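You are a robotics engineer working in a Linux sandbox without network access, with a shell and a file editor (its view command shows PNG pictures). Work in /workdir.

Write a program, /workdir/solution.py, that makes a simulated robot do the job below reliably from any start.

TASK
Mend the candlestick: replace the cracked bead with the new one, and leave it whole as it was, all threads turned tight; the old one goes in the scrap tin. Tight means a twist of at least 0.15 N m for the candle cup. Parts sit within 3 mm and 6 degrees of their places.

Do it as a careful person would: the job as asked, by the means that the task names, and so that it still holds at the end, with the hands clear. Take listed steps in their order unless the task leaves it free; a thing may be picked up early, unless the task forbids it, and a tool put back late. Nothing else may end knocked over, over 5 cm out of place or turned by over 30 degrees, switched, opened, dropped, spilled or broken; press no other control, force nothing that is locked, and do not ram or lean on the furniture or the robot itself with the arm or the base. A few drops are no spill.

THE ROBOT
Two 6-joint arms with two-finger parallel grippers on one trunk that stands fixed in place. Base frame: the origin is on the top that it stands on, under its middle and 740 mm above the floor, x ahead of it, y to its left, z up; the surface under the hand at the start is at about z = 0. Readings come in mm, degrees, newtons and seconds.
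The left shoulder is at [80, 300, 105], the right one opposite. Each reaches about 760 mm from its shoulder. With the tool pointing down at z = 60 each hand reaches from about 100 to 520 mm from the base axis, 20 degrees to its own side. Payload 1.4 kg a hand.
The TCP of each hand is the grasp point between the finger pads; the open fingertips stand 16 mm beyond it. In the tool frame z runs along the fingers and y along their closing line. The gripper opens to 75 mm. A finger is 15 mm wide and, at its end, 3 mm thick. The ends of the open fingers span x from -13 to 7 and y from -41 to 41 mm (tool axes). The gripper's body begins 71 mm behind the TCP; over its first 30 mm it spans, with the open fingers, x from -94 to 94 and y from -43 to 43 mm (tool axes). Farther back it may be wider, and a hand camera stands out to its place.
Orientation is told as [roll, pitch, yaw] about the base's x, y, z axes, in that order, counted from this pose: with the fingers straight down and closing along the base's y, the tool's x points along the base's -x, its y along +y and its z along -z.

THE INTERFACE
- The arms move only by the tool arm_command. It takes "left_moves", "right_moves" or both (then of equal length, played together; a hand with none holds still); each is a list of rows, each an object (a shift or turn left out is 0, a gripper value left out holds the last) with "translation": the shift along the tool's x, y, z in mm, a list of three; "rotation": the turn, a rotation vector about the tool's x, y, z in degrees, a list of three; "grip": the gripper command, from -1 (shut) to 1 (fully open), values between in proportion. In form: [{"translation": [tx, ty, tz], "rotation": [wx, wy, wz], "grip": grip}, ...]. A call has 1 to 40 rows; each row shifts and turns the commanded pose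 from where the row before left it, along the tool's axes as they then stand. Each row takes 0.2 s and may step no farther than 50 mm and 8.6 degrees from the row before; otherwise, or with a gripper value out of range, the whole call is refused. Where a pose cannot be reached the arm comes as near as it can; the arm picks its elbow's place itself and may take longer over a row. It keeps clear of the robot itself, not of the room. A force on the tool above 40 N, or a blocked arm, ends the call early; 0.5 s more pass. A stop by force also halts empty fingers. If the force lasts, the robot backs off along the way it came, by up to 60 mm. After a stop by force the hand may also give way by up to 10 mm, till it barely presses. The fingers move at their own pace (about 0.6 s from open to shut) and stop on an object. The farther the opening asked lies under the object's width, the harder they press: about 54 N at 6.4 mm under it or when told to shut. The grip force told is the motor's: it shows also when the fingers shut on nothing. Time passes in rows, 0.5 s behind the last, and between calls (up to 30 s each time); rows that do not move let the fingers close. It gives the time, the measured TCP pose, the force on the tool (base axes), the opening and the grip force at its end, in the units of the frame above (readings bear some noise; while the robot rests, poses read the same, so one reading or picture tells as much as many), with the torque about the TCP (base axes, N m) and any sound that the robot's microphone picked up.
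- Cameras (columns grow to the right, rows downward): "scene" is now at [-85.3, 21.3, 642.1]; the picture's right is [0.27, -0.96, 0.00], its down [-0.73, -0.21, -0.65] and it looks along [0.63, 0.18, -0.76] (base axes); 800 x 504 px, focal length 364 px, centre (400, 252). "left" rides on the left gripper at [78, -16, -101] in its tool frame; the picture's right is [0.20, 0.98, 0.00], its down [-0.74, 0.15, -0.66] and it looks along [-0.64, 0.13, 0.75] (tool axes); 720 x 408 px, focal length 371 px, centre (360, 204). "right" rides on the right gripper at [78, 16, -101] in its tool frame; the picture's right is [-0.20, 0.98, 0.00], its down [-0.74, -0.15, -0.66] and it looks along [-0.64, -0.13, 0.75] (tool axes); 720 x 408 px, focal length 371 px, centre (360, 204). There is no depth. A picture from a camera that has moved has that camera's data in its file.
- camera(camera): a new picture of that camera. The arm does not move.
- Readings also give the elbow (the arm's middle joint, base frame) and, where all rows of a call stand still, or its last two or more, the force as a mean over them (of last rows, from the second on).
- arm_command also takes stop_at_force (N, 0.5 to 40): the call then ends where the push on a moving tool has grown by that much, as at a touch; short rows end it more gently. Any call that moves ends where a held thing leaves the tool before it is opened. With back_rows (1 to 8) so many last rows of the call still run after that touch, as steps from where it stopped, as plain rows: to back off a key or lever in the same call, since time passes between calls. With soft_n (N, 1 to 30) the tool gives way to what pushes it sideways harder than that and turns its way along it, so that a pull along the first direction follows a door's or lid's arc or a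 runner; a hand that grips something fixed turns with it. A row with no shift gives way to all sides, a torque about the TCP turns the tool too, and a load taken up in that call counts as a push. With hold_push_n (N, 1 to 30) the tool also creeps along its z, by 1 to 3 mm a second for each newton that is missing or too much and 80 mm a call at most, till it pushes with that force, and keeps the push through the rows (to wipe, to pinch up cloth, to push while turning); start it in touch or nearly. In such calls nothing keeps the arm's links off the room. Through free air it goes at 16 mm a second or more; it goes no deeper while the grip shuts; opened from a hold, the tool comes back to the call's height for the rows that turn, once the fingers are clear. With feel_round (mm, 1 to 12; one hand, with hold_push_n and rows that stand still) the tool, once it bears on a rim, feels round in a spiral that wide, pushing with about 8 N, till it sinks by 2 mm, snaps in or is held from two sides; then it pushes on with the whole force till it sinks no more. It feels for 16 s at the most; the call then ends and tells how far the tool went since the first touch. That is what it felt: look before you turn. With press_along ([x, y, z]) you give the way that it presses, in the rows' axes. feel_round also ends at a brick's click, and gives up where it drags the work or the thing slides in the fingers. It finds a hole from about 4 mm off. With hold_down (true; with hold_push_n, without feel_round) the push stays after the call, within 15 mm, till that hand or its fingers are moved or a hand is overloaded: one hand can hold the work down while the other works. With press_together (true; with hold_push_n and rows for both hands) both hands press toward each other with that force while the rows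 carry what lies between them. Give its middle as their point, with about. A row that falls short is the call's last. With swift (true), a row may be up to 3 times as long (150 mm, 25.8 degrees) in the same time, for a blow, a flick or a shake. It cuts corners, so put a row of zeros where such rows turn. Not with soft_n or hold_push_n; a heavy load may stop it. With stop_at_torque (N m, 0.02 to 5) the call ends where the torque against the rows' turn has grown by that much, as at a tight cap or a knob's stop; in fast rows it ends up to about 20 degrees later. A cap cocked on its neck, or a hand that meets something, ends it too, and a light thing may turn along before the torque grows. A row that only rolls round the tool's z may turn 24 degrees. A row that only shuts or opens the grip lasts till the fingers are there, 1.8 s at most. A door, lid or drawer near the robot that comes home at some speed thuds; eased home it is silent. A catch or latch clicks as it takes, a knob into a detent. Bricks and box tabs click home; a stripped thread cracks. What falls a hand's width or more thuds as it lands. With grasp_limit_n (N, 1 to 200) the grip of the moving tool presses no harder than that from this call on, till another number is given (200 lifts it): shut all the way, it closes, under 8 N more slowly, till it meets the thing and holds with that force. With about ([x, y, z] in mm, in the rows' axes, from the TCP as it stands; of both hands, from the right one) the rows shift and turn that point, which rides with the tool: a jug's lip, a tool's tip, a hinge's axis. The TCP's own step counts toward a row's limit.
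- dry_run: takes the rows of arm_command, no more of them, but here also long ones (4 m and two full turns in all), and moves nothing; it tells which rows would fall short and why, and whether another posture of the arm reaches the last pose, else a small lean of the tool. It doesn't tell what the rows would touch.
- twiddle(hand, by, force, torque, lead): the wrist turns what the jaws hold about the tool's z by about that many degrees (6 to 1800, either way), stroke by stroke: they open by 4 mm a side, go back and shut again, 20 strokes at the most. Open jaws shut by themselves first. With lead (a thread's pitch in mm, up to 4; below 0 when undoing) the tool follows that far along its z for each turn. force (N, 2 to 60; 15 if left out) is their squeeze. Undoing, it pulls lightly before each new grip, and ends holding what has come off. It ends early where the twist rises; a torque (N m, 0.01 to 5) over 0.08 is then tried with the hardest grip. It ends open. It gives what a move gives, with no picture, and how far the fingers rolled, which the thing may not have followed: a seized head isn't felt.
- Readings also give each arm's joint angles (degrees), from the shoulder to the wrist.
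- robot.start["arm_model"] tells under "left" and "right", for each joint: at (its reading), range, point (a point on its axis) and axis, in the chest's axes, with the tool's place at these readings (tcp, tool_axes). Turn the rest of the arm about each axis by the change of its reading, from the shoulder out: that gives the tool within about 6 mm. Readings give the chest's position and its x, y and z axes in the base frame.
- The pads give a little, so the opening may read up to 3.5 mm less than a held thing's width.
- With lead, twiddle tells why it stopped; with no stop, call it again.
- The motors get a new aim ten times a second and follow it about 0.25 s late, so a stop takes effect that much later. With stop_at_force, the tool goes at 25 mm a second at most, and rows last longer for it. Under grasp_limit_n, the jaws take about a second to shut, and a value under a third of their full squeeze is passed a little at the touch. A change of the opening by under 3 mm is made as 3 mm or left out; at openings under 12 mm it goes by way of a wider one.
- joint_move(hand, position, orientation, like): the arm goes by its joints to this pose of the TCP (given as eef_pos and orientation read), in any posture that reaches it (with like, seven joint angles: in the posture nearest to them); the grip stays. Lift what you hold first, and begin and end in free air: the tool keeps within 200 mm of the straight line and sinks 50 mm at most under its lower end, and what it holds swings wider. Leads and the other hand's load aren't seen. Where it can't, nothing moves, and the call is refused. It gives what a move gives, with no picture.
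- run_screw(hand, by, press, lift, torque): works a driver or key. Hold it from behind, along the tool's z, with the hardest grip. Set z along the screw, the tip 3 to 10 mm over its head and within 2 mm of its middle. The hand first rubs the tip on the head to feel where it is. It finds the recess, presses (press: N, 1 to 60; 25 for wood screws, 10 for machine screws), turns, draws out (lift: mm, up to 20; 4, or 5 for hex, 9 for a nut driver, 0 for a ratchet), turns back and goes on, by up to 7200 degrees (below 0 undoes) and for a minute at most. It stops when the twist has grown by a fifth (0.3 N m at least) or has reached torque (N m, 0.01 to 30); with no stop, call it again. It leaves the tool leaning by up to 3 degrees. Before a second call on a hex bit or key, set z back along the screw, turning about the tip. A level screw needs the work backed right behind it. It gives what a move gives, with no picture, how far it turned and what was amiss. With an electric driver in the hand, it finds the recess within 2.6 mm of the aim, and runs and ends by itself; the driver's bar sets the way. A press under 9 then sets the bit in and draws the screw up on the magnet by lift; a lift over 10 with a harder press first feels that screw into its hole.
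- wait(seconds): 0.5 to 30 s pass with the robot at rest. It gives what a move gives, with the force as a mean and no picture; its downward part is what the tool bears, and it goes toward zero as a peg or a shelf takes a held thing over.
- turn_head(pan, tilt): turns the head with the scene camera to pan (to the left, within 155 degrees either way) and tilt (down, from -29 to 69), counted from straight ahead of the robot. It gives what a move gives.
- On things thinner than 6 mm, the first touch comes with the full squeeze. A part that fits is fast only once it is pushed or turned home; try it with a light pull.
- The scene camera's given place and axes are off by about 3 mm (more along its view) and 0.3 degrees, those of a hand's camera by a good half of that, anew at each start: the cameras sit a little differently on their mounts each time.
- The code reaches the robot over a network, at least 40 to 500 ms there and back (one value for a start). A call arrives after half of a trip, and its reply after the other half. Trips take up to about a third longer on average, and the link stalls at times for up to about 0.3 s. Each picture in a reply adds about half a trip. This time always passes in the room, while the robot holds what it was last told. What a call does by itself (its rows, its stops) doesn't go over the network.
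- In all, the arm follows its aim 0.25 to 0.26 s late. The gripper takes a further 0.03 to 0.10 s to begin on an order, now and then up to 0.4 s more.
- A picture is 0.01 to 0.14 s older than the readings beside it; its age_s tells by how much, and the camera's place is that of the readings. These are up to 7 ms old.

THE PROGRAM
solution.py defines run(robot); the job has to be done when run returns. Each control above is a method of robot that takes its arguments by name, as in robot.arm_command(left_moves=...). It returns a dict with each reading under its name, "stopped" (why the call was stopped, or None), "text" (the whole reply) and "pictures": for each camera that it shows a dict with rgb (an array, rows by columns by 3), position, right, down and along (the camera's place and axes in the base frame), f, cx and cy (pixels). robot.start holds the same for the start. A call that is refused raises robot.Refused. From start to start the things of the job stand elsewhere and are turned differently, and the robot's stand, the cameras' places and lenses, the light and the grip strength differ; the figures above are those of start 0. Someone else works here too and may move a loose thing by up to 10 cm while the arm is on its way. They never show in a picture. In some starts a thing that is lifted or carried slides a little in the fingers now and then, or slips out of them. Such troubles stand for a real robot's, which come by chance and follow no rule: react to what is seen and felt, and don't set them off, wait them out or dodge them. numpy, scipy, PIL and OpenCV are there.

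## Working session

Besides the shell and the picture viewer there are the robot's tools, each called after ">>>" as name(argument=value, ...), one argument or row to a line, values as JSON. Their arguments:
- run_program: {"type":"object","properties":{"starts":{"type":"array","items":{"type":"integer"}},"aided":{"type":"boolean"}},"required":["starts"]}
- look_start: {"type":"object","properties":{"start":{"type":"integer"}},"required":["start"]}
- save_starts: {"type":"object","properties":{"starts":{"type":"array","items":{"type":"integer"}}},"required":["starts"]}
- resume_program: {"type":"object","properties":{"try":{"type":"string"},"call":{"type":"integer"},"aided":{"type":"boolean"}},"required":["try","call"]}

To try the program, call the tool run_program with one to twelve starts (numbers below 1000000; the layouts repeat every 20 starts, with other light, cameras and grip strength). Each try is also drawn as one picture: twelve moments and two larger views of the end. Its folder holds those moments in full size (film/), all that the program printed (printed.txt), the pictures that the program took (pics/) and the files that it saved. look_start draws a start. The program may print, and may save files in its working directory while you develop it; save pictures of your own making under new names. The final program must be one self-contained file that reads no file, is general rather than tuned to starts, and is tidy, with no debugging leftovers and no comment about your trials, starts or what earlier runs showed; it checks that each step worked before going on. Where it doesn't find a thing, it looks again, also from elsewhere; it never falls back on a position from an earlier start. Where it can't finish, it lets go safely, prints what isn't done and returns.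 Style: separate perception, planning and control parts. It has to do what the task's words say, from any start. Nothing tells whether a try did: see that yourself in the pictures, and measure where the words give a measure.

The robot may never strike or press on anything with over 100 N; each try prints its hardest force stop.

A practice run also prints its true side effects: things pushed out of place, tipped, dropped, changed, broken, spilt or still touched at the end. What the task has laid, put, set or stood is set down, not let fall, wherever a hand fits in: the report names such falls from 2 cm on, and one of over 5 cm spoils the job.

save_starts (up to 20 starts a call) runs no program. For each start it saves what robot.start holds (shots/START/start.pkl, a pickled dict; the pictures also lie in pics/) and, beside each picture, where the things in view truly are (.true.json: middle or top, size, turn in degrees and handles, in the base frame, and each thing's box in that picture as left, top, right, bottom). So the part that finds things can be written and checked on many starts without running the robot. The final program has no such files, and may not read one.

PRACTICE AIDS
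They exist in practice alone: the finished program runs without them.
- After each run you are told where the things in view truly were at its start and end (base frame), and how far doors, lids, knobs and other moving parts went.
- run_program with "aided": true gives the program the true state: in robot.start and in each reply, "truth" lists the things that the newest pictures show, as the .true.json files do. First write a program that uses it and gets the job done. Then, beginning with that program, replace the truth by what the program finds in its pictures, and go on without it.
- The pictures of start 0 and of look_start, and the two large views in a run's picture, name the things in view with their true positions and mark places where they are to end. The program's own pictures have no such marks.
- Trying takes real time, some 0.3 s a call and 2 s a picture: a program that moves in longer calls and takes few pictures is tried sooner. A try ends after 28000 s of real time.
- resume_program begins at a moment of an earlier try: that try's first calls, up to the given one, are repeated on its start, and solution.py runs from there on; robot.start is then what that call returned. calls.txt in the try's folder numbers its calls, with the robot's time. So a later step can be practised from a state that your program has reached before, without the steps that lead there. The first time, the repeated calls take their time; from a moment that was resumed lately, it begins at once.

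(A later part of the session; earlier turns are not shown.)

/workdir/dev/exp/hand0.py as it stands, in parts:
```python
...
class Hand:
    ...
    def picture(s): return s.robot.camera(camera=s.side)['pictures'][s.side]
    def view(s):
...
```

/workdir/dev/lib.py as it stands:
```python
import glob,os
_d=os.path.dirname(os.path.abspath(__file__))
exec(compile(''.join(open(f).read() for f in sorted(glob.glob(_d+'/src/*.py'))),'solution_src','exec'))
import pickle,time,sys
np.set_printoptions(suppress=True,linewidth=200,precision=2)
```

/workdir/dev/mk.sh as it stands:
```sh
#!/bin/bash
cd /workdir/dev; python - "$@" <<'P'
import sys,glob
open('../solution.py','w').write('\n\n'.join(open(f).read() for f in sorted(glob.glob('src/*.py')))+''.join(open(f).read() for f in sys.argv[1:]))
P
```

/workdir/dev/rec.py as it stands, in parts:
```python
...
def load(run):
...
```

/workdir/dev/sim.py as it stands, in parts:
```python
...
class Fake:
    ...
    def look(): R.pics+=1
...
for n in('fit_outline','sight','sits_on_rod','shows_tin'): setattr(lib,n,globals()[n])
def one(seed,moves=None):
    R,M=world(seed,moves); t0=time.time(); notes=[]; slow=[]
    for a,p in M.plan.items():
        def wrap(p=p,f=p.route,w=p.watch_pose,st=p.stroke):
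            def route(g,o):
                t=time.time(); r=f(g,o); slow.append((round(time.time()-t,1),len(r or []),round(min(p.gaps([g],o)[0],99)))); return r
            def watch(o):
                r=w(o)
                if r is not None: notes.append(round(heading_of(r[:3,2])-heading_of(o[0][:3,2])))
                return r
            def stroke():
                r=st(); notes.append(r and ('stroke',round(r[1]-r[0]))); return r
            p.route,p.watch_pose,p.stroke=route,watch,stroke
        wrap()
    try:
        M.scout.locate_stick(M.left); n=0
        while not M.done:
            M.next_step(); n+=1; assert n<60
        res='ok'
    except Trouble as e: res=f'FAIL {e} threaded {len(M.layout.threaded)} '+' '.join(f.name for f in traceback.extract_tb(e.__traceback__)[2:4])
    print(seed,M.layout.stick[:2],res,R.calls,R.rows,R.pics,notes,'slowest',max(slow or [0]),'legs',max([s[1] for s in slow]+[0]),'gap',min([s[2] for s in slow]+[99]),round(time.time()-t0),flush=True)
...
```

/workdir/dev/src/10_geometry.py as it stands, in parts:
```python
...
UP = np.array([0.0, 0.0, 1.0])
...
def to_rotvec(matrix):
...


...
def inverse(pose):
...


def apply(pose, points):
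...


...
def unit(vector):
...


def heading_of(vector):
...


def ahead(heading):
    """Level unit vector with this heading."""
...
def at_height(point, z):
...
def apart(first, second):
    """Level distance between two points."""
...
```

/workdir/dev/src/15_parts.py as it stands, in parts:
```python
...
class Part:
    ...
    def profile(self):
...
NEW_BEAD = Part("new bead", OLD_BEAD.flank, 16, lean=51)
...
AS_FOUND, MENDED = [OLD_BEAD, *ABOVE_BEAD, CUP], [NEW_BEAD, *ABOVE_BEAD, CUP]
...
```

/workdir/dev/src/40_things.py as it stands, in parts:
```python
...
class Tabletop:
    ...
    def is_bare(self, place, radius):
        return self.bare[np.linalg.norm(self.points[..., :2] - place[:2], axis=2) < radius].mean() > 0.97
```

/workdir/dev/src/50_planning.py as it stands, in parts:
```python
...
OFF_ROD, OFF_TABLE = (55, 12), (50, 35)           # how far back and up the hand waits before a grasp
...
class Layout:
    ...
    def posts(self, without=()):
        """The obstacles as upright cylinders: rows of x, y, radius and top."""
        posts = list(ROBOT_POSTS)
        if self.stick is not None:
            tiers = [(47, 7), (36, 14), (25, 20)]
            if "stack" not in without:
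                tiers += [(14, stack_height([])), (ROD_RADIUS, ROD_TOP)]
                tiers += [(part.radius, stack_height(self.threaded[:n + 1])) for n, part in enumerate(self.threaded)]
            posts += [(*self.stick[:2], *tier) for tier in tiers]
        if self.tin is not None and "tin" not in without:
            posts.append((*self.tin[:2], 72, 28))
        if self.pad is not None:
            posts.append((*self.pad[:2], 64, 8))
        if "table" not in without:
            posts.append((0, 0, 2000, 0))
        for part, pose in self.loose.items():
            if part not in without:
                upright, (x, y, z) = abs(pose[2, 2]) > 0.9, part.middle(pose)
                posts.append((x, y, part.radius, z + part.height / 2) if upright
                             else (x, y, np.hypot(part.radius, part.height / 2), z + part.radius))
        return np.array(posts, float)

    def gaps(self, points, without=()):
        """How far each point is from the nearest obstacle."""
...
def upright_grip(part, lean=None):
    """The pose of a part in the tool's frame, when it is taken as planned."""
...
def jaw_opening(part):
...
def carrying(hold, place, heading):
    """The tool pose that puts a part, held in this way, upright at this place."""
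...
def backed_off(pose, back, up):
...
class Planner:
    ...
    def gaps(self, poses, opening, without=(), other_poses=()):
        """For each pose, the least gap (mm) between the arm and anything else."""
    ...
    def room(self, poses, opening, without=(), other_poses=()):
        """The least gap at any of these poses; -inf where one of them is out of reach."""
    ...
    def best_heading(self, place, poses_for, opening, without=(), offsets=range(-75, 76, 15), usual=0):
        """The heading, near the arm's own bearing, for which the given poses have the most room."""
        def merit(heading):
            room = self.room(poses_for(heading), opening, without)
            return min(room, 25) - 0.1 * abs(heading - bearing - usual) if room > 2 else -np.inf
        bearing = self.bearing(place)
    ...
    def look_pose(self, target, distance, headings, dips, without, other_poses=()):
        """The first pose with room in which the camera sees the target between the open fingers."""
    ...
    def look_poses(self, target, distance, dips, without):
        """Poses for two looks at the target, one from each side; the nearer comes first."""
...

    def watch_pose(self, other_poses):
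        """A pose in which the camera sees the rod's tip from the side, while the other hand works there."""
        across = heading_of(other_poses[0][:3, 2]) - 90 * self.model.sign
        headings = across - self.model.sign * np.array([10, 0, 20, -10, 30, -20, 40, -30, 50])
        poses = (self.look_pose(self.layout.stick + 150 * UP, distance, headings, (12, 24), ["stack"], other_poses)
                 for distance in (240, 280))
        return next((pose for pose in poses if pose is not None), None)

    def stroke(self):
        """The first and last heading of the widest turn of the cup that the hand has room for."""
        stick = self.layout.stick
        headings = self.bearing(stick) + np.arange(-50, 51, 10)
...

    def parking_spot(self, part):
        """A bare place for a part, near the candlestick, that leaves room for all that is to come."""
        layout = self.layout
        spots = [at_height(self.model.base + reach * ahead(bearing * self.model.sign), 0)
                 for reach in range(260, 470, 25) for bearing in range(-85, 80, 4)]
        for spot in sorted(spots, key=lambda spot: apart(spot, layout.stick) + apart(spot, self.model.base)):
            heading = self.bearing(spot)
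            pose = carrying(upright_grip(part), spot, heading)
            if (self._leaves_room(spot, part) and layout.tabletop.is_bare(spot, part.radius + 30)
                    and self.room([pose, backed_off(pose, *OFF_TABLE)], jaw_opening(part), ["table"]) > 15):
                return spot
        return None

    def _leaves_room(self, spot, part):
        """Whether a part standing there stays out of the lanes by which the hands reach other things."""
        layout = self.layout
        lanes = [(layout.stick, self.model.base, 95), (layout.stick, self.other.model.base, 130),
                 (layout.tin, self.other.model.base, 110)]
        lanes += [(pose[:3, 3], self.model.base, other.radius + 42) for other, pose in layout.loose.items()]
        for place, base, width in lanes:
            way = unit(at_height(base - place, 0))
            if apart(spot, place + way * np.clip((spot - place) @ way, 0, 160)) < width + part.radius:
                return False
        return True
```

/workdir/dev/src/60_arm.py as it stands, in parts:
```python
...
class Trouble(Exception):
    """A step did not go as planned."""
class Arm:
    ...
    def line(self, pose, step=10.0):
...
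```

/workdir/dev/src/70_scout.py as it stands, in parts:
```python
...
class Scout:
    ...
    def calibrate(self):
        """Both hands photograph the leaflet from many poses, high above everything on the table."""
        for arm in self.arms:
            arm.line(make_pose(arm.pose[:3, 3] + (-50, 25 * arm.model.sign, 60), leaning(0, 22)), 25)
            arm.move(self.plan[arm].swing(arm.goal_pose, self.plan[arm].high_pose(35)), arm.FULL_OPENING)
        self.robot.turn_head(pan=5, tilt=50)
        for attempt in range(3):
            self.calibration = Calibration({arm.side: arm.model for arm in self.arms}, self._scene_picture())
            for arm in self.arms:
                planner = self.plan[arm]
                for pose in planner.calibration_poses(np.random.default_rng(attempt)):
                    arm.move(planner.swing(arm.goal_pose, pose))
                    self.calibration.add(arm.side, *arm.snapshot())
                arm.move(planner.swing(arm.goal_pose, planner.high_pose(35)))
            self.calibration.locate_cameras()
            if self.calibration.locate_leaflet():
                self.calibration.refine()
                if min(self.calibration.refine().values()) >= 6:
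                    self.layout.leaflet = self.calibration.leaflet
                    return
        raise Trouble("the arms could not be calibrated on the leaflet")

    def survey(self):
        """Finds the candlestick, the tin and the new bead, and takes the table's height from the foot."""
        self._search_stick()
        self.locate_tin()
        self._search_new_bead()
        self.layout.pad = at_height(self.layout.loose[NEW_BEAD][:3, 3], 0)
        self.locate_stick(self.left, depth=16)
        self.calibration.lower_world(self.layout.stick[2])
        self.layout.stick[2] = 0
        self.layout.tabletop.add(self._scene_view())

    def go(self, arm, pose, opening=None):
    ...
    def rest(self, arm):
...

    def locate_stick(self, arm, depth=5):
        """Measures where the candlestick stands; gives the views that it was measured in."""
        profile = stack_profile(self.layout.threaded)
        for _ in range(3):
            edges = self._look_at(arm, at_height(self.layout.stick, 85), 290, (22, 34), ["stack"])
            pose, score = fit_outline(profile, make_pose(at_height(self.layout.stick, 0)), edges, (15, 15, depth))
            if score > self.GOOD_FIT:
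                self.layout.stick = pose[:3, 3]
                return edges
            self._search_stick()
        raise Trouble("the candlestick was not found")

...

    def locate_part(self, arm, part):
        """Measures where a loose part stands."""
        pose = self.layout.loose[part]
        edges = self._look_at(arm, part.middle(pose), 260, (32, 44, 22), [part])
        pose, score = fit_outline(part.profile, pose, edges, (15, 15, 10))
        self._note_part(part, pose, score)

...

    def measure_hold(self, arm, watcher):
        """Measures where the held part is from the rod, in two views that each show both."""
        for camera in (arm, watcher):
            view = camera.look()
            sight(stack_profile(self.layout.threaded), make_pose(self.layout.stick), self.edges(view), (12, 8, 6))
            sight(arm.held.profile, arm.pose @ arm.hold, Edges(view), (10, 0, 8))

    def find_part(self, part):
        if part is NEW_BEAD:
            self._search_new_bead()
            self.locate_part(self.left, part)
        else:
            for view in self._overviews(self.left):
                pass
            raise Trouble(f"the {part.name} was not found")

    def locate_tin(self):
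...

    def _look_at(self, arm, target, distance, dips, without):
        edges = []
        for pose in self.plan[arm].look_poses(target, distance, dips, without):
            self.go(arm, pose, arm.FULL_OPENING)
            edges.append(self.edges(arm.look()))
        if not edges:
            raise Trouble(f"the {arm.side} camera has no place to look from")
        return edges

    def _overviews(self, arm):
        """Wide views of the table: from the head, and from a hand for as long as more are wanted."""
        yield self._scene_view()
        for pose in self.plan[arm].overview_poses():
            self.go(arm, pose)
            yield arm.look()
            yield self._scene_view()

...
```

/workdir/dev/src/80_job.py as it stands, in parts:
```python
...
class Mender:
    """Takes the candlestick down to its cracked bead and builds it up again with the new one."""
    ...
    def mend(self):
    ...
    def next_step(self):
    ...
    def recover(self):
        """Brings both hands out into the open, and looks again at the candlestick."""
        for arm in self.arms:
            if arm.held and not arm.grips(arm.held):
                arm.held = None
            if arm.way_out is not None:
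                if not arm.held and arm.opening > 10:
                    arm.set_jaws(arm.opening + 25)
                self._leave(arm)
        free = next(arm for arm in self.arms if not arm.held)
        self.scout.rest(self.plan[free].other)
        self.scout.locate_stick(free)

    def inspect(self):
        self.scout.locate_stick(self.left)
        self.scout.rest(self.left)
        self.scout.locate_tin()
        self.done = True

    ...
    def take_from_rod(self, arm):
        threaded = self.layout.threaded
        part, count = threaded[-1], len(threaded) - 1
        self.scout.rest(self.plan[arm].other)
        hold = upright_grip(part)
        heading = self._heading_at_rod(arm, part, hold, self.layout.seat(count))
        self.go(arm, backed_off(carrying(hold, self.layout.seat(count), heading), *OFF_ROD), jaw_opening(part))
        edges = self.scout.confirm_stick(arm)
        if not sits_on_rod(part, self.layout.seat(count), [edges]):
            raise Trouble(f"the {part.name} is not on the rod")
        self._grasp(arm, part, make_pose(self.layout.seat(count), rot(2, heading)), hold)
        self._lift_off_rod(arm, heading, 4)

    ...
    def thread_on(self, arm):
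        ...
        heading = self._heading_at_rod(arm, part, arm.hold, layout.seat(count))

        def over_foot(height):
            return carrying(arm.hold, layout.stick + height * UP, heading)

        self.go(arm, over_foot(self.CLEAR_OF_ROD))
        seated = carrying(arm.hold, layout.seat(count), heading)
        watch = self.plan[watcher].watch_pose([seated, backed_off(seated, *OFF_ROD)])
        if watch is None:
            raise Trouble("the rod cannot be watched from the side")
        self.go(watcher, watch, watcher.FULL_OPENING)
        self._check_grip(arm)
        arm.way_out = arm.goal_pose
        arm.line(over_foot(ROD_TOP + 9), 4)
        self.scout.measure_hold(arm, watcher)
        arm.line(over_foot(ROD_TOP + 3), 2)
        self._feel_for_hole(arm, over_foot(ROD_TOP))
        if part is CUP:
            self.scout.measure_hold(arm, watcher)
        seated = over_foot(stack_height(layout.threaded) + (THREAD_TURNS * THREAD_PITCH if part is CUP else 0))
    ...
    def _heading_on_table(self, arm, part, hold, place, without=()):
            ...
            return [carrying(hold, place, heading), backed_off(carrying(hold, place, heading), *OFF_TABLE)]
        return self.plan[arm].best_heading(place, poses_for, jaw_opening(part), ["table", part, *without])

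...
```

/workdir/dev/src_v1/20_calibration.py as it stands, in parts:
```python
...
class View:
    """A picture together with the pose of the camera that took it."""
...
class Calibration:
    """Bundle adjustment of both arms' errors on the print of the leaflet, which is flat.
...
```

```bash
cd /workdir/dev; cat > ed.py <<'E'
def sub(f,a,b):
    f='/workdir/dev/src/'+f; s=open(f).read(); assert s.count(a)==1,(f,a,s.count(a)); open(f,'w').write(s.replace(a,b))
def between(f,a,b,new):
    f='/workdir/dev/src/'+f; s=open(f).read(); i=s.index(a); j=s.index(b,i) if b else len(s); open(f,'w').write(s[:i]+new+s[j:])
G,PA,CA,OU,TH,PL,AR,SC,JO='10_geometry.py 15_parts.py 20_calibration.py 30_outlines.py 40_things.py 50_planning.py 60_arm.py 70_scout.py 80_job.py'.split()
E
python - <<'P'
from ed import *
between(PL,'    def watch_pose','    def stroke','''    def watch_pose(self, other_poses):
        """A pose in which the camera sees the rod's tip from the side, while the other hand works there."""
        target, working = self.layout.stick + 150 * UP, other_poses[0][:3, 2]
        headings = self.bearing(target) + np.arange(-60, 61, 10)
        along = {heading: ahead(heading) @ ahead(heading_of(working)) for heading in headings}
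        headings = sorted((h for h in headings if -0.88 < along[h] < 0.35), key=lambda h: abs(along[h] + 0.3))
        poses = (self.look_pose(target, distance, headings, (12, 24, 2), ["stack"], other_poses)
                 for distance in (240, 280))
        return next((pose for pose in poses if pose is not None), None)

''')
between(PL,'    def parking_spot',None,'''    def parking_spot(self, part):
        """A bare place for a part, near the candlestick, that leaves room for all that is to come."""
        layout = self.layout
        spots = [at_height(self.model.base + reach * ahead(bearing * self.model.sign), 0)
                 for reach in range(260, 480, 20) for bearing in range(-85, 80, 4)]
        spots.sort(key=lambda spot: apart(spot, layout.stick) + 0.5 * apart(spot, self.model.base))
        for spacing, spot in itertools.product((50, 28), spots):
            if (layout.gaps(spot[None], ["table"])[0] > part.radius + spacing and self._leaves_room(spot, part)
                    and layout.tabletop.is_bare(spot, part.radius + spacing)):
                pose = carrying(upright_grip(part), spot, self.bearing(spot))
                if self.room([pose, backed_off(pose, *OFF_TABLE)], jaw_opening(part), ["table"]) > self.MARGIN:
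                    return spot
        return None

    def _leaves_room(self, spot, part):
        """Whether a part there stays out of the lanes to the things that are wanted before it."""
        layout, bases = self.layout, (self.model.base, self.other.model.base)
        lanes = [(layout.stick, base, 100, 220) for base in bases] + [(layout.tin, min(bases, key=lambda b: b[1]), 110, 160)]
        lanes += [(pose[:3, 3], self.model.base, other.radius + 42, 180) for other, pose in layout.loose.items()
                  if other not in MENDED or part not in MENDED or MENDED.index(other) < MENDED.index(part)]
        for place, base, width, length in lanes:
            way = unit(at_height(base - place, 0))
            if apart(spot, place + way * np.clip((spot - place) @ way, 0, length)) < width + part.radius:
                return False
        return True
''')
sub(TH,'''        return self.bare[np.linalg.norm(self.points[..., :2] - place[:2], axis=2) < radius].mean() > 0.97
''','''        near = np.linalg.norm(self.points[..., :2] - place[:2], axis=2) < radius
        return self.bare[near].sum() > 0.96 * np.pi * (radius / self.CELL) ** 2
''')
sub(SC,'290, (22, 34), ["stack"])','290, (20, 10, 32, 0), ["stack"])')
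sub(SC,'260, (32, 44, 22), [part])','260, (32, 44, 22, 56), [part])')
sub(JO,'''        if watch is None:
            raise Trouble("the rod cannot be watched from the side")
        self.go(watcher, watch, watcher.FULL_OPENING)
''','''        cameras = [arm]
        if watch is not None:
            self.go(watcher, watch, watcher.FULL_OPENING)
            cameras.append(watcher)
''')
s=open('src/'+JO).read().replace('measure_hold(arm, watcher)','measure_hold(arm, cameras)'); open('src/'+JO,'w').write(s)
sub(SC,'def measure_hold(self, arm, watcher)','def measure_hold(self, arm, cameras)')
sub(SC,'for camera in (arm, watcher):','for camera in cameras:')
P
python - <<'P'
s=open('/workdir/dev/sim.py').read()
s=s.replace("                if r is not None: notes.append(round(heading_of(r[:3,2])-heading_of(o[0][:3,2])))\n","                notes.append(None if r is None else round(heading_of(r[:3,2])-heading_of(o[0][:3,2])))\n")
s=s.replace("round(min(p.gaps([g],o)[0],99))))","(round(min(p.gaps([g],o)[0],99)),sys._getframe(2).f_code.co_name)))").replace("+[99])","+[(99,'')])")
s=s.replace("            M.next_step(); n+=1; assert n<60\n","            M.next_step(); n+=1; assert n<60\n            if M.scrapped and not hasattr(M,'im'): M.im=chart(M.layout,seed); cv2.imwrite(f'/tmp/lay{seed}.png',M.im)\n")
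s=s.replace("def one(","""def chart(lay,s):
    im=np.full((260,380,3),255,np.uint8); px=lambda p:(int((650-p[1])/2.5),int((600-p[0])/2.5))
    for x,y,r,t in lay.posts(['table']): cv2.circle(im,px((x,y)),int(r/2.5),(0,0,0),1)
    cv2.line(im,*[px(apply(lay.leaflet,[x,150,0])) for x in(-210,210)],(255,0,0),2)
    for k,p in enumerate(list(lay.loose.values())[1:]): cv2.putText(im,str(k),px(p[:3,3]+[-10,10,0]),0,.4,(0,0,255))
    cv2.putText(im,str(s),(3,15),0,.5,(0,0,0)); cv2.rectangle(im,(0,0),(379,259),(0,0,0)); return im
def one(""")
open('/workdir/dev/sim.py','w').write(s)
P
cat > simall.sh <<'E'
(OMP_NUM_THREADS=1 python sim.py 0 1 2 3 4 5 6 7 8 9 > /tmp/s1 2>&1 &  OMP_NUM_THREADS=1 python sim.py 10 11 12 13 14 15 16 17 18 19 > /tmp/s2 2>&1; wait); cat /tmp/s1 /tmp/s2
E
bash simall.sh; python sheet.py /tmp/a.png 4 1 $(for i in $(seq 0 19); do ls /tmp/lay$i.png; done)
```

```text
0 [310. 150.] ok 346 3091 52 [('stroke', 100), 107, 107, 112, 112, 112, 112, 112, ('stroke', 100)] slowest (0.3, 2, (35, 'take_from_rod')) legs 2 gap (22, '_hold_foot') 9
1 [226. -52.] ok 353 3067 52 [('stroke', 100), 111, 111, 111, 111, 111, 111, 111, ('stroke', 100)] slowest (0.8, 2, (26, 'thread_on')) legs 2 gap (22, '_hold_foot') 11
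2 [193. 152.] FAIL the left camera has no place to look from threaded 7 _look_at 2 28 0 [] slowest 0 legs 0 gap (99, '') 0
3 [127. 107.] FAIL the left camera has no place to look from threaded 7 _look_at 2 28 0 [] slowest 0 legs 0 gap (99, '') 0
4 [243.  39.] ok 349 3052 52 [('stroke', 100), 107, 107, 107, 107, 107, 107, 107, ('stroke', 100)] slowest (0.4, 2, (23, 'thread_on')) legs 2 gap (12, 'take_from_table') 7
5 [313. 192.] ok 347 3167 52 [('stroke', 100), 111, 111, 111, 106, 106, 106, 106, ('stroke', 100)] slowest (0.4, 2, (35, 'take_from_rod')) legs 2 gap (22, '_hold_foot') 10
6 [342. 126.] ok 344 3032 52 [('stroke', 100), 108, 108, 108, 108, 108, 108, 108, ('stroke', 100)] slowest (0.2, 2, (45, 'park')) legs 2 gap (20, 'take_from_table') 5
7 [318. 116.] ok 341 3062 52 [('stroke', 100), 104, 104, 104, 104, 104, 104, 104, ('stroke', 100)] slowest (0.1, 2, (45, 'park')) legs 2 gap (21, 'thread_on') 4
8 [206. 147.] FAIL the left camera has no place to look from threaded 7 _look_at 2 28 0 [] slowest 0 legs 0 gap (99, '') 0
9 [168.  94.] ok 351 3215 52 [('stroke', 100), 117, 117, 117, 147, 147, 147, 147, ('stroke', 100)] slowest (0.6, 3, (42, 'take_from_rod')) legs 3 gap (9, 'take_from_table') 7
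10 [179.  68.] ok 354 3196 52 [('stroke', 100), 225, 225, 120, 135, 135, 135, 135, ('stroke', 100)] slowest (0.6, 3, (34, 'take_from_rod')) legs 3 gap (5, 'take_from_table') 13
11 [202.  73.] ok 347 3138 52 [('stroke', 100), 112, 217, 112, 127, 127, 127, 127, ('stroke', 100)] slowest (0.2, 2, (28, 'park')) legs 2 gap (20, '_look_at') 6
12 [235.  59.] ok 363 3130 55 [('stroke', 100), 108, 103, 108, 108, 108, 108, 108, ('stroke', 100)] slowest (0.2, 2, (25, 'thread_on')) legs 2 gap (2, 'take_from_table') 7
13 [342. 137.] ok 346 3047 52 [('stroke', 100), 107, 107, 107, 107, 107, 107, 107, ('stroke', 100)] slowest (0.3, 2, (23, 'thread_on')) legs 2 gap (22, '_hold_foot') 7
14 [294. 161.] ok 352 3117 52 [('stroke', 100), 109, 104, 109, 104, 104, 104, 104, ('stroke', 100)] slowest (0.5, 3, (41, 'take_from_table')) legs 3 gap (10, 'take_from_table') 10
15 [179.   0.] ok 388 3051 52 [('stroke', 80), 127, 127, 127, 127, 127, 127, 127, ('stroke', 80)] slowest (0.4, 2, (27, 'thread_on')) legs 2 gap (15, 'take_from_table') 7
16 [384. 106.] ok 345 3043 52 [('stroke', 100), 112, 112, 112, 112, 112, 112, 112, ('stroke', 100)] slowest (0.1, 2, (45, 'park')) legs 2 gap (16, 'take_from_table') 4
17 [280.  71.] ok 343 3036 52 [('stroke', 100), 105, 105, 105, 105, 105, 105, 105, ('stroke', 100)] slowest (0.1, 2, (45, 'park')) legs 2 gap (18, 'take_from_table') 4
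18 [390.  93.] ok 340 3031 52 [('stroke', 100), 112, 112, 112, 112, 112, 112, 112, ('stroke', 100)] slowest (0.2, 2, (27, 'thread_on')) legs 2 gap (12, 'take_from_table') 5
19 [322.  50.] ok 342 3075 52 [('stroke', 100), 107, 107, 107, 107, 107, 107, 107, ('stroke', 100)] slowest (0.3, 2, (41, 'take_from_table')) legs 2 gap (-3, 'take_from_table') 9ls: cannot access '/tmp/lay2.png': No such file or directory
ls: cannot access '/tmp/lay3.png': No such file or directory
ls: cannot access '/tmp/lay8.png': No such file or directory
```

View /tmp/a.png

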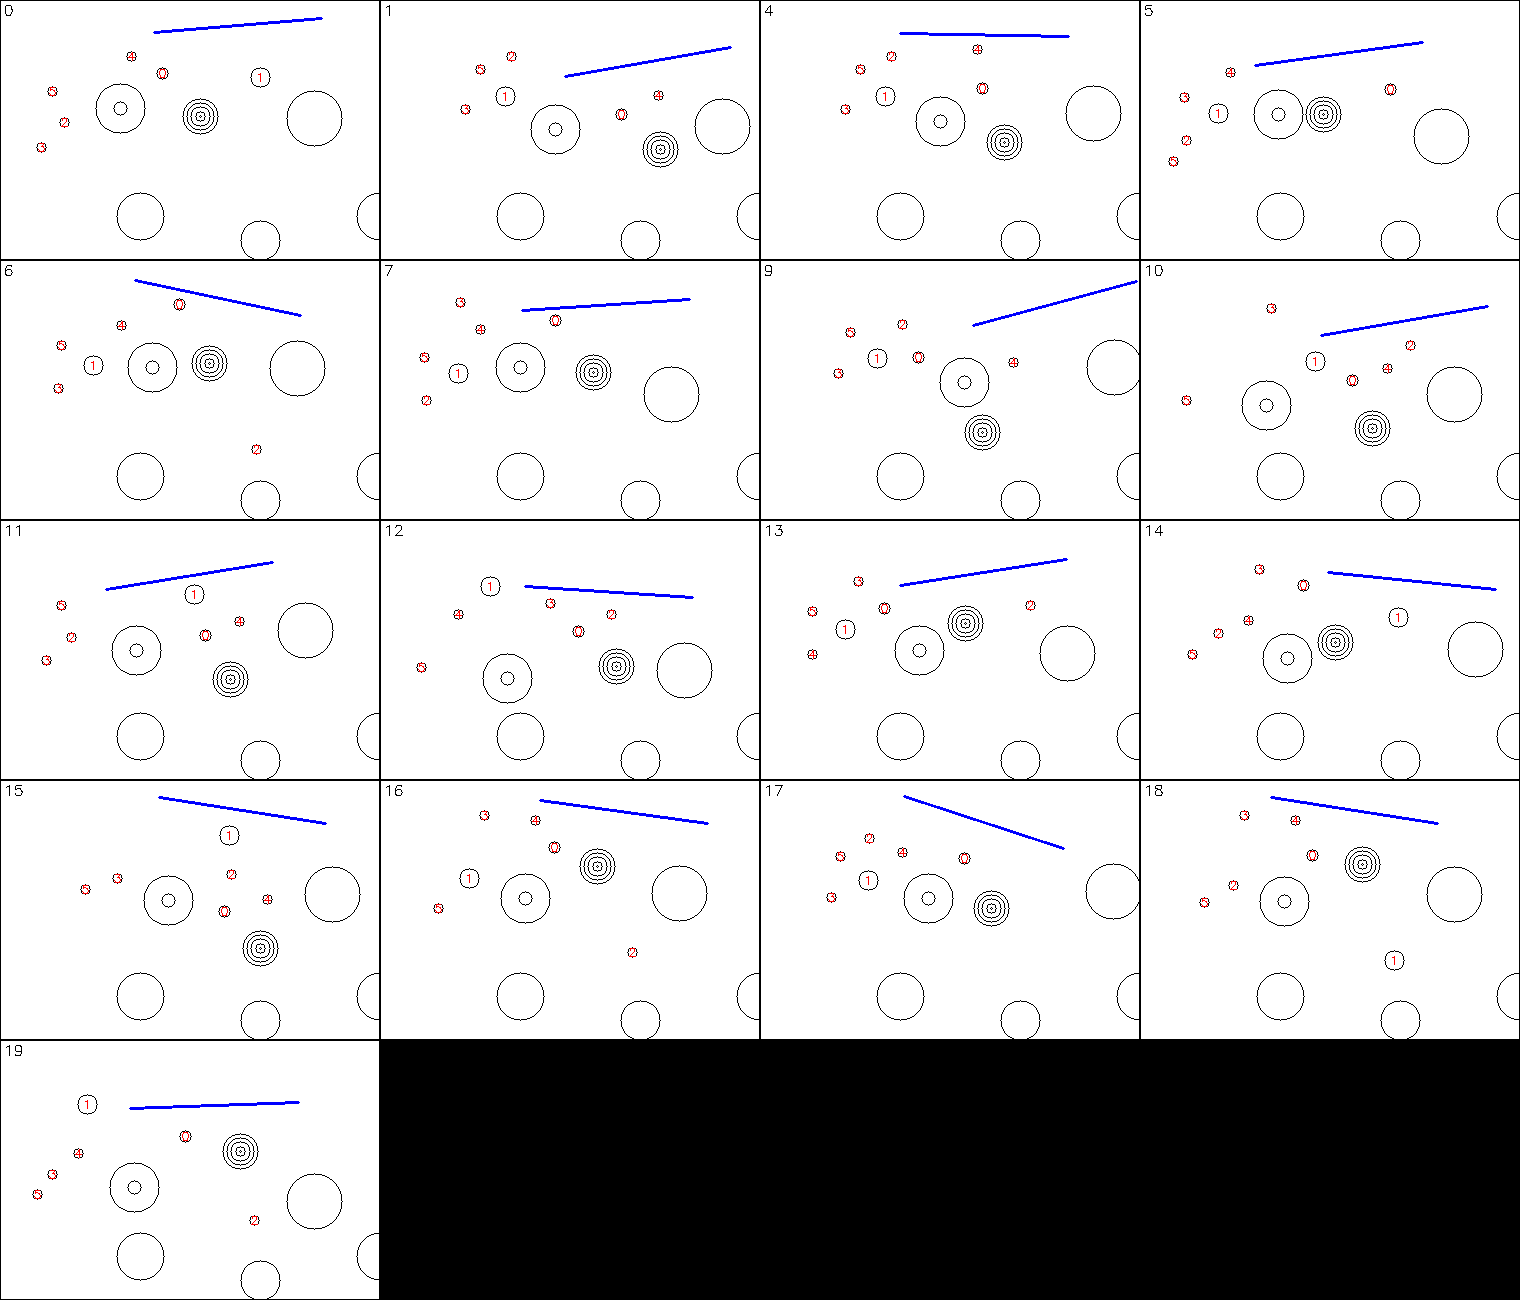

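```bash
cd /workdir/dev; python - <<'P'
from ed import *
between(SC,'    def _look_at','    def _overviews','''    def _look_at(self, target, distance, dips, without):
        """Views of the target from two sides, by whichever free hand has room for them."""
        options = {arm: self.plan[arm].look_poses(target, distance, dips, without)
                   for arm in self.arms if not arm.held}
        arm = max(options, key=lambda option: len(options[option]))
        if not options[arm]:
            raise Trouble("no camera has a place to look from")
        edges = []
        for pose in options[arm]:
            self.go(arm, pose, arm.FULL_OPENING)
            edges.append(self.edges(arm.look()))
        return edges

''')
sub(SC,'def locate_stick(self, arm, depth=5)','def locate_stick(self, depth=5)')
sub(SC,'self.locate_stick(self.left, depth=16)','self.locate_stick(depth=16)')
sub(SC,'self._look_at(arm, at_height','self._look_at(at_height')
sub(SC,'def locate_part(self, arm, part)','def locate_part(self, part)')
sub(SC,'self._look_at(arm, part.middle','self._look_at(part.middle')
sub(SC,'self.locate_part(self.left, part)','self.locate_part(part)')
sub(JO,'''        free = next(arm for arm in self.arms if not arm.held)
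        self.scout.rest(self.plan[free].other)
        self.scout.locate_stick(free)
''','''        for arm in self.arms:
            self.scout.rest(arm)
        self.scout.locate_stick()
''')
sub(JO,'''        self.scout.locate_stick(self.left)
        self.scout.rest(self.left)
        self.scout.locate_tin()''','''        self.scout.locate_stick()
        for arm in self.arms:
            self.scout.rest(arm)
        self.scout.locate_tin()''')
sub(JO,'''        self.scout.rest(self.plan[arm].other)
        if part is NEW_BEAD:
            self.scout.locate_part(arm, part)
''','''        self.scout.rest(self.plan[arm].other)
        if part is NEW_BEAD:
            self.scout.locate_part(part)
            self.scout.rest(self.plan[arm].other)
''')
sub(PL,'if room > 2 else','if room > 8 else')
sub(PL,'if self.pad is not None:','if self.pad is not None and "pad" not in without:')
sub(JO,'''        return self.plan[arm].best_heading(place, poses_for, jaw_opening(part), ["table", part, *without])''','''        floor = ["table", "pad"] if apart(place, self.layout.pad) < 70 else ["table"]
        return self.plan[arm].best_heading(place, poses_for, jaw_opening(part), [part, *floor, *without])''')
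P
sed -i 's/M.scout.locate_stick(M.left)/M.scout.locate_stick()/' sim.py; bash simall.sh
```

```text
0 [310. 150.] ok 346 3091 52 [('stroke', 100), 107, 107, 112, 112, 112, 112, 112, ('stroke', 100)] slowest (0.3, 2, (35, 'take_from_rod')) legs 2 gap (22, '_hold_foot') 6
1 [226. -52.] ok 353 3067 52 [('stroke', 100), 111, 111, 111, 111, 111, 111, 111, ('stroke', 100)] slowest (0.4, 2, (26, 'thread_on')) legs 2 gap (22, '_hold_foot') 7
2 [193. 152.] ok 357 3311 52 [('stroke', 100), 227, 112, 112, 107, 122, 122, 122, ('stroke', 100)] slowest (0.5, 3, (40, 'take_from_rod')) legs 3 gap (20, 'take_from_table') 8
3 [127. 107.] ok 370 3507 54 [('stroke', 100), 142, 141, 142, 147, 212, 212, 212, ('stroke', 100)] slowest (0.6, 3, (41, 'take_from_table')) legs 3 gap (21, '_hold_foot') 10
4 [243.  39.] ok 350 3063 52 [('stroke', 100), 107, 107, 107, 107, 107, 107, 107, ('stroke', 100)] slowest (0.5, 2, (23, 'thread_on')) legs 2 gap (22, '_hold_foot') 9
5 [313. 192.] ok 346 3151 52 [('stroke', 100), 111, 111, 111, 106, 106, 106, 106, ('stroke', 100)] slowest (0.2, 2, (41, 'take_from_table')) legs 2 gap (22, '_hold_foot') 7
6 [342. 126.] ok 344 3032 52 [('stroke', 100), 108, 108, 108, 108, 108, 108, 108, ('stroke', 100)] slowest (0.1, 2, (45, 'park')) legs 2 gap (20, 'take_from_table') 5
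7 [318. 116.] ok 341 3062 52 [('stroke', 100), 104, 104, 104, 104, 104, 104, 104, ('stroke', 100)] slowest (0.2, 2, (40, 'take_from_rod')) legs 2 gap (21, 'thread_on') 7
8 [206. 147.] ok 358 3215 52 [('stroke', 100), 108, 108, 108, 103, 118, 118, 118, ('stroke', 100)] slowest (1.2, 3, (40, 'take_from_rod')) legs 3 gap (21, 'thread_on') 9
9 [168.  94.] ok 351 3225 52 [('stroke', 100), 117, 117, 117, 147, 147, 147, 147, ('stroke', 100)] slowest (0.8, 2, (29, 'take_from_table')) legs 3 gap (22, '_hold_foot') 8
10 [179.  68.] ok 354 3196 52 [('stroke', 100), 225, 225, 120, 135, 135, 135, 135, ('stroke', 100)] slowest (0.5, 3, (34, 'take_from_rod')) legs 3 gap (5, 'take_from_table') 12
11 [202.  73.] ok 347 3138 52 [('stroke', 100), 112, 217, 112, 127, 127, 127, 127, ('stroke', 100)] slowest (0.3, 2, (47, 'take_from_rod')) legs 2 gap (20, '_look_at') 10
12 [235.  59.] ok 367 3221 56 [('stroke', 100), 108, 103, 108, 108, 108, 108, 108, ('stroke', 100)] slowest (0.3, 2, (25, 'thread_on')) legs 2 gap (15, 'take_from_table') 12
13 [342. 137.] ok 346 3047 52 [('stroke', 100), 107, 107, 107, 107, 107, 107, 107, ('stroke', 100)] slowest (0.2, 2, (45, 'park')) legs 2 gap (22, '_hold_foot') 9
14 [294. 161.] ok 352 3126 52 [('stroke', 100), 109, 104, 109, 104, 104, 104, 104, ('stroke', 100)] slowest (0.5, 3, (41, 'take_from_table')) legs 3 gap (17, 'take_from_table') 10
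15 [179.   0.] ok 387 3045 52 [('stroke', 80), 127, 127, 127, 127, 127, 127, 127, ('stroke', 80)] slowest (0.5, 2, (27, 'thread_on')) legs 2 gap (15, 'take_from_table') 11
16 [384. 106.] ok 344 3034 52 [('stroke', 100), 112, 112, 112, 112, 112, 112, 112, ('stroke', 100)] slowest (0.1, 2, (45, 'park')) legs 2 gap (22, '_hold_foot') 5
17 [280.  71.] ok 342 3029 52 [('stroke', 100), 105, 105, 105, 105, 105, 105, 105, ('stroke', 100)] slowest (0.3, 2, (45, 'park')) legs 2 gap (18, 'take_from_table') 7
18 [390.  93.] ok 340 3025 52 [('stroke', 100), 112, 112, 112, 112, 112, 112, 112, ('stroke', 100)] slowest (0.2, 2, (45, 'park')) legs 2 gap (22, '_hold_foot') 5
19 [322.  50.] ok 353 3179 56 [('stroke', 100), 107, 107, 107, 107, 107, 107, 107, ('stroke', 100)] slowest (0.2, 2, (27, 'thread_on')) legs 2 gap (21, '_look_at') 6
```

```bash
cd /workdir/dev; cat > exp/harness.py <<'E'


# ---- development harness
import pickle, time, sys, traceback, functools
np.set_printoptions(suppress=True, linewidth=220, precision=1)
REC = {'fits': [], 'states': {}, 'views': []}
RESUME = None
PARTS = {p.name: p for p in AS_FOUND + [NEW_BEAD]}
TRUE = {'lower collar': 'silver collar', 'upper collar': 'silver collar', 'baluster': 'silver baluster', 'red bead': 'jasper bead'}
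class Spy:
    def __init__(s, robot): s.r = robot; s.start = robot.start; s.Refused = robot.Refused; s.n = 0; s.pics = 0; s.t = 0; s.seen = {}
    def __getattr__(s, name):
        def call(**kw):
            r = getattr(s.r, name)(**kw); s.n += 1; s.t = r.get('time', s.t)
            if r.get('stopped') or r.get('sound'): print('   !!', s.n, s.t, r.get('stopped'), r.get('sound'), 'twist', r['left_wrist_torque'][2], 'w', r['left_grip_width'], r['right_grip_width'], 'yaw', r['left_orientation'][2])
            if name == 'camera':
                s.pics += 1
                for p in r['pictures'].values(): p['n'] = s.pics; p['truth'] = r.get('truth') or []
                for t in r.get('truth') or []:
                    if 'centre' in t and t['name'] in ('candlestick foot', 'scrap tin', 'black bead pad', 'candlestick leaflet'):
                        old = s.seen.setdefault(t['name'], t['centre'])
                        if apart(old, t['centre']) > 4: print('   >> MOVED', t['name'], old, t['centre']); s.seen[t['name']] = t['centre']
            return r
        return call
_vi = View.__init__
def _view_init(s, picture, pose=None):
    _vi(s, picture, pose); s.n = picture.get('n'); s.truth = picture.get('truth', [])
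    if pose is not None: REC['views'].append((s.n, s.pose, s.focal, s.centre, None, s.truth))
View.__init__ = _view_init
def _log(who, profile, pose, edges, P, sc, reach, tilt):
    foot = profile[0, 0] > 40
    mid = apply(P, [0, 0, (85 if foot else profile[-1, 1] / 2)])
    ts = [t for e in edges for t in e.view.truth if 'centre' in t and foot == ('foot' in t['name']) and t['name'] not in ('black bead pad', 'scrap tin')]
    t = min(ts, key=lambda t: np.linalg.norm(mid - t['centre'])) if ts else None
    d = inverse(pose) @ P
    print(f"   {who} #{[e.view.n for e in edges]} {sc:.2f} at {P[:3,3]} d {P[:3,3]-pose[:3,3]} turn {to_rotvec(d[:3,:3])[:2] if tilt else ''}", t and f"| {t['name']} err {mid - t['centre']} t{t.get('tilt')} y{t.get('yaw')}")
    REC['fits'].append(dict(who=who, profile=profile, guess=pose, pose=P, score=sc, truth=t, reach=reach, tilt=tilt,
        arms=[(a.pose, a.opening, a.held and a.held.name, a.hold) for a in MENDER.arms], threaded=[p.name for p in MENDER.layout.threaded],
        views=[(e.view.n, e.view.pose, e.view.focal, e.view.centre, np.packbits(e.hidden), e.view.truth) for e in edges]))
_fit, _sight = fit_outline, sight
def fit_outline(profile, pose, edges, reach, tilt=0.0, **kw):
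    P, sc = _fit(profile, pose, edges, reach, tilt, **kw); who = sys._getframe(1).f_code.co_name
    if 'finest' not in kw and who != 'sight': _log(who, profile, pose, edges, P, sc, reach, tilt)
    return P, sc
def sight(profile, pose, edges, reach, tilt=0.0, **kw):
    P, sc = _sight(profile, pose, edges, reach, tilt, **kw); _log(sys._getframe(1).f_code.co_name, profile, pose, [edges], P, sc, reach, tilt)
    return P, sc
def _plain(x):
    if isinstance(x, Part): return ('PART', x.name)
    if isinstance(x, list): return [_plain(v) for v in x]
    if isinstance(x, dict): return {_plain(k): _plain(v) for k, v in x.items()}
    return copy.deepcopy(x)
def _rich(x):
    if isinstance(x, tuple) and x[:1] == ('PART',): return PARTS[x[1]]
    if isinstance(x, list): return [_rich(v) for v in x]
    if isinstance(x, dict): return {_rich(k): _rich(v) for k, v in x.items()}
    return x
def _holders(M):
    c = M.scout.calibration
    return dict(M=M, S=M.scout, lay=M.layout, T=M.layout.tabletop, L=M.left, R=M.right, KL=M.left.model, KR=M.right.model, scene=c.scene, C=c)
def _snapshot(M):
    ok = (np.ndarray, bool, int, float, type(None), Part, np.floating, np.bool_)
    def good(v): return isinstance(v, ok) or (isinstance(v, list) and all(map(good, v))) or (isinstance(v, dict) and all(isinstance(k, (Part, str)) for k in v) and all(map(good, v.values())))
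    return {n: {k: _plain(v) for k, v in vars(o).items() if good(v) and k not in ('rgb', 'points', 'reply')} for n, o in _holders(M).items()}
def _trace(cls, names):
    for n in names:
        def wrap(f, n=n):
            @functools.wraps(f)
            def g(s, *a, **k):
                if n == 'next_step': REC['states'][SPY.n] = _snapshot(s); return f(s, *a, **k)
                print(f"[{SPY.n} {SPY.t:.0f}s] {n}", *[getattr(x, 'name', None) or getattr(x, 'side', '') for x in a], *[x.held.name for x in a if getattr(x, 'held', None)], flush=True); n0 = SPY.n
                r = f(s, *a, **k)
                if n == '_feel_for_hole': print('   passes', SPY.n - n0 - 1, (a[0].pose - a[1])[:3, 3])
                if n == '_close_on': print('   width', a[0].opening - 2 * a[1].radius)
                if n == 'calibrate': c = s.calibration; print('  ', c.errors, c.leaflet[:3, 3])
                return r
            return g
        if hasattr(cls, n): setattr(cls, n, wrap(getattr(cls, n)))
_trace(Mender, [n for n in vars(Mender) if callable(getattr(Mender, n)) and n[0] != '_'] + ['_feel_for_hole', '_hold_foot', '_close_on'])
_trace(Scout, ['calibrate', 'survey', '_search_stick', '_search_new_bead', 'find_part'])
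def run(robot):
    global SPY, MENDER; SPY = Spy(robot); t0 = time.process_time()
    try:
        if RESUME:
            old = pickle.load(open(f'/workdir/runs/{RESUME[0]}/log.pkl', 'rb')); SPY.start = {**old['start'], **{k: v for k, v in robot.start.items() if k != 'pictures'}}; SPY.n = RESUME[1]
            REC['start'] = old['start']; MENDER = M = Mender(SPY)
            M.scout.calibration = Calibration({a.side: a.model for a in M.arms}, SPY.start['pictures']['scene'])
            for n, o in _holders(M).items(): vars(o).update(_rich(old['states'][RESUME[1]][n]))
            (RESUME[2] if len(RESUME) > 2 else Mender.carry_on)(M)
        else:
            REC['start'] = {k: v for k, v in robot.start.items()}; MENDER = Mender(SPY); MENDER.mend()
    except Exception: print(traceback.format_exc()[-900:])
    print('END', SPY.n, SPY.t, SPY.pics, 'cpu', round(time.process_time() - t0)); pickle.dump(REC, open('log.pkl', 'wb'))
E
./mk.sh exp/harness.py; cd ..; python -c "import solution"
```

```text
(no output)
```

>>> run_program(
  starts=[2,3],
  aided=true,
)

```text
start 2: the program ran to its end; ended at 223 s after 96 calls; force stops 0; side effects: none; picture: runs/027_start2/film.png
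truly, at the start (base frame, mm): candlestick foot middle [193.0, 152.0, 85.0], turned -61.0 degrees; new bead middle [256.0, 341.0, 22.0], turned -85.0 degrees; silver collar middle [193.0, 152.0, 70.0], turned -61.0 degrees; silver baluster middle [193.0, 152.0, 96.0], turned -61.0 degrees; silver collar middle [193.0, 152.0, 122.0], turned -61.0 degrees; drip pan middle [193.0, 152.0, 155.0], turned -61.0 degrees; candle cup middle [193.0, 152.0, 180.0], turned -61.0 degrees; cracked bead middle [193.0, 152.0, 50.0], turned -61.0 degrees; stick tin top [332.0, -65.0, 4.0], turned -66.0 degrees; black bead pad middle [256.0, 341.0, 4.0], turned -85.0 degrees; candlestick leaflet middle [553.0, 174.0, 133.0], turned -98.0 degrees; scrap tin middle [332.0, -65.0, 14.0], turned -66.0 degrees
truly, at the end (base frame, mm): candlestick foot middle [193.0, 152.0, 85.0], turned -61.0 degrees; new bead middle [256.0, 341.0, 22.0], turned -85.0 degrees; silver collar middle [193.0, 152.0, 70.0], turned -61.0 degrees; silver baluster middle [193.0, 152.0, 96.0], turned -61.0 degrees; silver collar middle [193.0, 152.0, 122.0], turned -61.0 degrees; jasper bead middle [193.0, 152.0, 138.0], turned -61.0 degrees; drip pan middle [193.0, 152.0, 155.0], turned -61.0 degrees; candle cup middle [193.0, 152.0, 180.0], turned -61.0 degrees; cracked bead middle [193.0, 152.0, 50.0], turned -61.0 degrees; scrap tin middle [332.0, -65.0, 14.0], turned -66.0 degrees; black bead pad middle [256.0, 341.0, 4.0], turned -85.0 degrees; candlestick leaflet middle [553.0, 174.0, 133.0], turned -98.0 degrees
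[0 0s] mend
[0 0s] calibrate
   {'left': array([-0.1,  0.4,  0.9,  1.3, -0.2,  2.8, -5.4, -0.6,  1.2,  0.5, -0. , -0. , -0. ,  0. , -0.2]), 'right': array([ 0.4,  0.6,  0. ,  0.8,  1.2,  2.9, -8. , -3.1,  1. ,  0.3,  0.1, -0.3,  0.2,  0.2,  0. ])} [526.5 174.3 138.3]
[48 76s] survey
[48 76s] _search_stick
[50 76s] _search_new_bead
   locate_stick #[25] 0.40 at [179.7 154.   -3. ] d [ 0.7  5.  -3. ] turn  | candlestick foot err [-13.3   2.   -3. ] t0 y-61.0
[54 96s] carry_on
[54 96s] unscrew_cup
[54 96s] _hold_foot 
   confirm_stick #[27] 0.45 at [181.9 152.2  -0.5] d [ 2.2 -1.8 -0.5] turn  | candlestick foot err [-11.1   0.2  -0.5] t0 y-61.0
   confirm_stick #[28] 0.26 at [189.4 144.7  -1.9] d [ 7.5 -7.5 -1.4] turn  | candlestick foot err [-3.6 -7.3 -1.9] t0 y-61.0
Trouble: the candlestick is not where it was.
[64 118s] recover
   locate_stick #[29] 0.40 at [179.7 153.9   0.2] d [-2.2  1.7  0.2] turn  | candlestick foot err [-13.3   1.9   0.2] t0 y-61.0
[69 140s] unscrew_cup
[69 140s] _hold_foot 
   confirm_stick #[30] 0.44 at [182.  152.   -0.5] d [ 2.3 -1.9 -0.6] turn  | candlestick foot err [-11.    0.   -0.5] t0 y-61.0
   confirm_stick #[31] 0.24 at [189.2 143.7  -2. ] d [ 7.2 -8.4 -1.5] turn  | candlestick foot err [-3.8 -8.3 -2. ] t0 y-61.0
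Trouble: the candlestick is not where it was.
[77 158s] recover
   locate_stick #[32] 0.40 at [179.5 153.9   0.2] d [-2.5  1.9  0.2] turn  | candlestick foot err [-13.5   1.9   0.2] t0 y-61.0
[82 181s] unscrew_cup
[82 181s] _hold_foot 
   confirm_stick #[33] 0.44 at [181.9 152.1  -0.7] d [ 2.4 -1.8 -0.9] turn  | candlestick foot err [-11.1   0.1  -0.7] t0 y-61.0
   confirm_stick #[34] 0.27 at [188.3 144.6  -1.7] d [ 6.4 -7.6 -1. ] turn  | candlestick foot err [-4.7 -7.4 -1.7] t0 y-61.0
Trouble: the candlestick is not where it was.
[91 200s] recover
   locate_stick #[35] 0.40 at [179.6 153.7   0. ] d [-2.3  1.6  0. ] turn  | candlestick foot err [-13.4   1.7   0. ] t0 y-61.0
END 96 222.9 35 cpu 19

start 3: the program ran to its end; ended at 418 s after 170 calls; force stops 0; side effects: none; picture: runs/027_start3/film.png
truly, at the start (base frame, mm): candlestick foot middle [127.0, 107.0, 85.0], turned -104.0 degrees; silver collar middle [127.0, 107.0, 70.0], turned -104.0 degrees; silver baluster middle [127.0, 107.0, 96.0], turned -104.0 degrees; silver collar middle [127.0, 107.0, 122.0], turned -104.0 degrees; drip pan middle [127.0, 107.0, 155.0], turned -104.0 degrees; candle cup middle [127.0, 107.0, 180.0], turned -104.0 degrees; cracked bead middle [127.0, 107.0, 50.0], turned -104.0 degrees; stick tin top [204.0, -48.0, 4.0], turned -117.0 degrees; candlestick leaflet middle [470.0, 174.0, 133.0], turned -104.0 degrees; black bead pad middle [199.0, 367.0, 4.0], turned -92.0 degrees; scrap tin middle [204.0, -48.0, 14.0], turned -117.0 degrees
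truly, at the end (base frame, mm): candlestick foot middle [127.0, 108.0, 85.0], turned -103.0 degrees; new bead middle [199.0, 367.0, 22.0], turned -92.0 degrees; silver collar middle [127.0, 108.0, 70.0], turned -103.0 degrees; silver baluster middle [127.0, 108.0, 96.0], turned -103.0 degrees; silver collar middle [127.0, 108.0, 122.0], turned -103.0 degrees; jasper bead middle [127.0, 108.0, 138.0], turned -103.0 degrees; drip pan middle [405.0, 474.0, 7.0], turned -4.0 degrees; candle cup middle [292.0, 104.0, 19.0], turned -68.0 degrees; cracked bead middle [127.0, 108.0, 50.0], turned -103.0 degrees; scrap tin middle [204.0, -48.0, 14.0], turned -117.0 degrees; black bead pad middle [199.0, 367.0, 4.0], turned -92.0 degrees; candlestick leaflet middle [470.0, 174.0, 133.0], turned -104.0 degrees
[0 0s] mend
[0 0s] calibrate
   {'left': array([ 0. , -0.2,  0.2, -1.1,  1.1, -1.1, -8.8, -4.2, -0.9,  0.2, -0.9, -0.9,  0.1, -0. , -0.1]), 'right': array([-0.1, -0.1, -0.1,  1.5, -1.3, -2. ,  2.6, -0.8, -3.5, -0.2, -0.8, -0.3,  0. , -0. ,  0. ])} [449.1 172.8 142. ]
[48 78s] survey
[48 78s] _search_stick
[50 78s] _search_new_bead
   locate_stick #[25] 0.51 at [120.7 111.   -2.3] d [-1.3  5.5 -2.3] turn  | candlestick foot err [-6.3  4.  -2.3] t0 y-104.0
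[54 100s] carry_on
[54 100s] unscrew_cup
[54 100s] _hold_foot 
   confirm_stick #[27] 0.52 at [122.6 109.5  -1. ] d [ 1.9 -1.5 -1. ] turn  | candlestick foot err [-4.4  2.5 -1. ] t0 y-104.0
   confirm_stick #[28] 0.30 at [124.2 103.3  -3.4] d [ 1.6 -6.2 -2.4] turn  | candlestick foot err [-2.8 -3.7 -3.4] t0 y-104.0
[127 281s] _close_on left candle cup 
   width -1.5
[133 298s] park left candle cup
   confirm_part #[29] 0.51 at [283.6 104.2  -1.9] d [-2.8  1.  -1.9] turn  | candle cup err [-8.4  0.2 -2.1] t0 y-68.0
[140 312s] take_from_rod left
   confirm_stick #[30] 0.49 at [122.  106.6  -2.9] d [-2.2  3.3  0.5] turn  | candlestick foot err [-5.  -1.4 -2.9] t0 y-103.0
[147 324s] _close_on left drip pan 
   width -1.1000000000000014
[149 329s] park left drip pan
   confirm_part #[31] 0.71 at [397.9 472.7  -3.2] d [-0.7  0.2 -3.2] turn  | drip pan err [-7.1 -1.3 -3.5] t0 y-4.0
[155 343s] take_from_rod left
Trouble: the left arm fell short.
[157 351s] recover
   locate_stick #[32] 0.55 at [119.5 110.6   0.2] d [-2.5  4.1  0.2] turn  | candlestick foot err [-7.5  2.6  0.2] t0 y-103.0
[160 364s] take_from_rod left
Trouble: the left arm fell short.
[162 378s] recover
   locate_stick #[33] 0.55 at [119.9 110.3   0.2] d [ 0.5 -0.3  0.2] turn  | candlestick foot err [-7.1  2.3  0.2] t0 y-103.0
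[165 391s] take_from_rod left
Trouble: the left arm fell short.
[167 404s] recover
   locate_stick #[34] 0.54 at [119.6 110.6   0.2] d [-0.3  0.3  0.2] turn  | candlestick foot err [-7.4  2.6  0.2] t0 y-103.0
END 170 417.6 34 cpu 22
```

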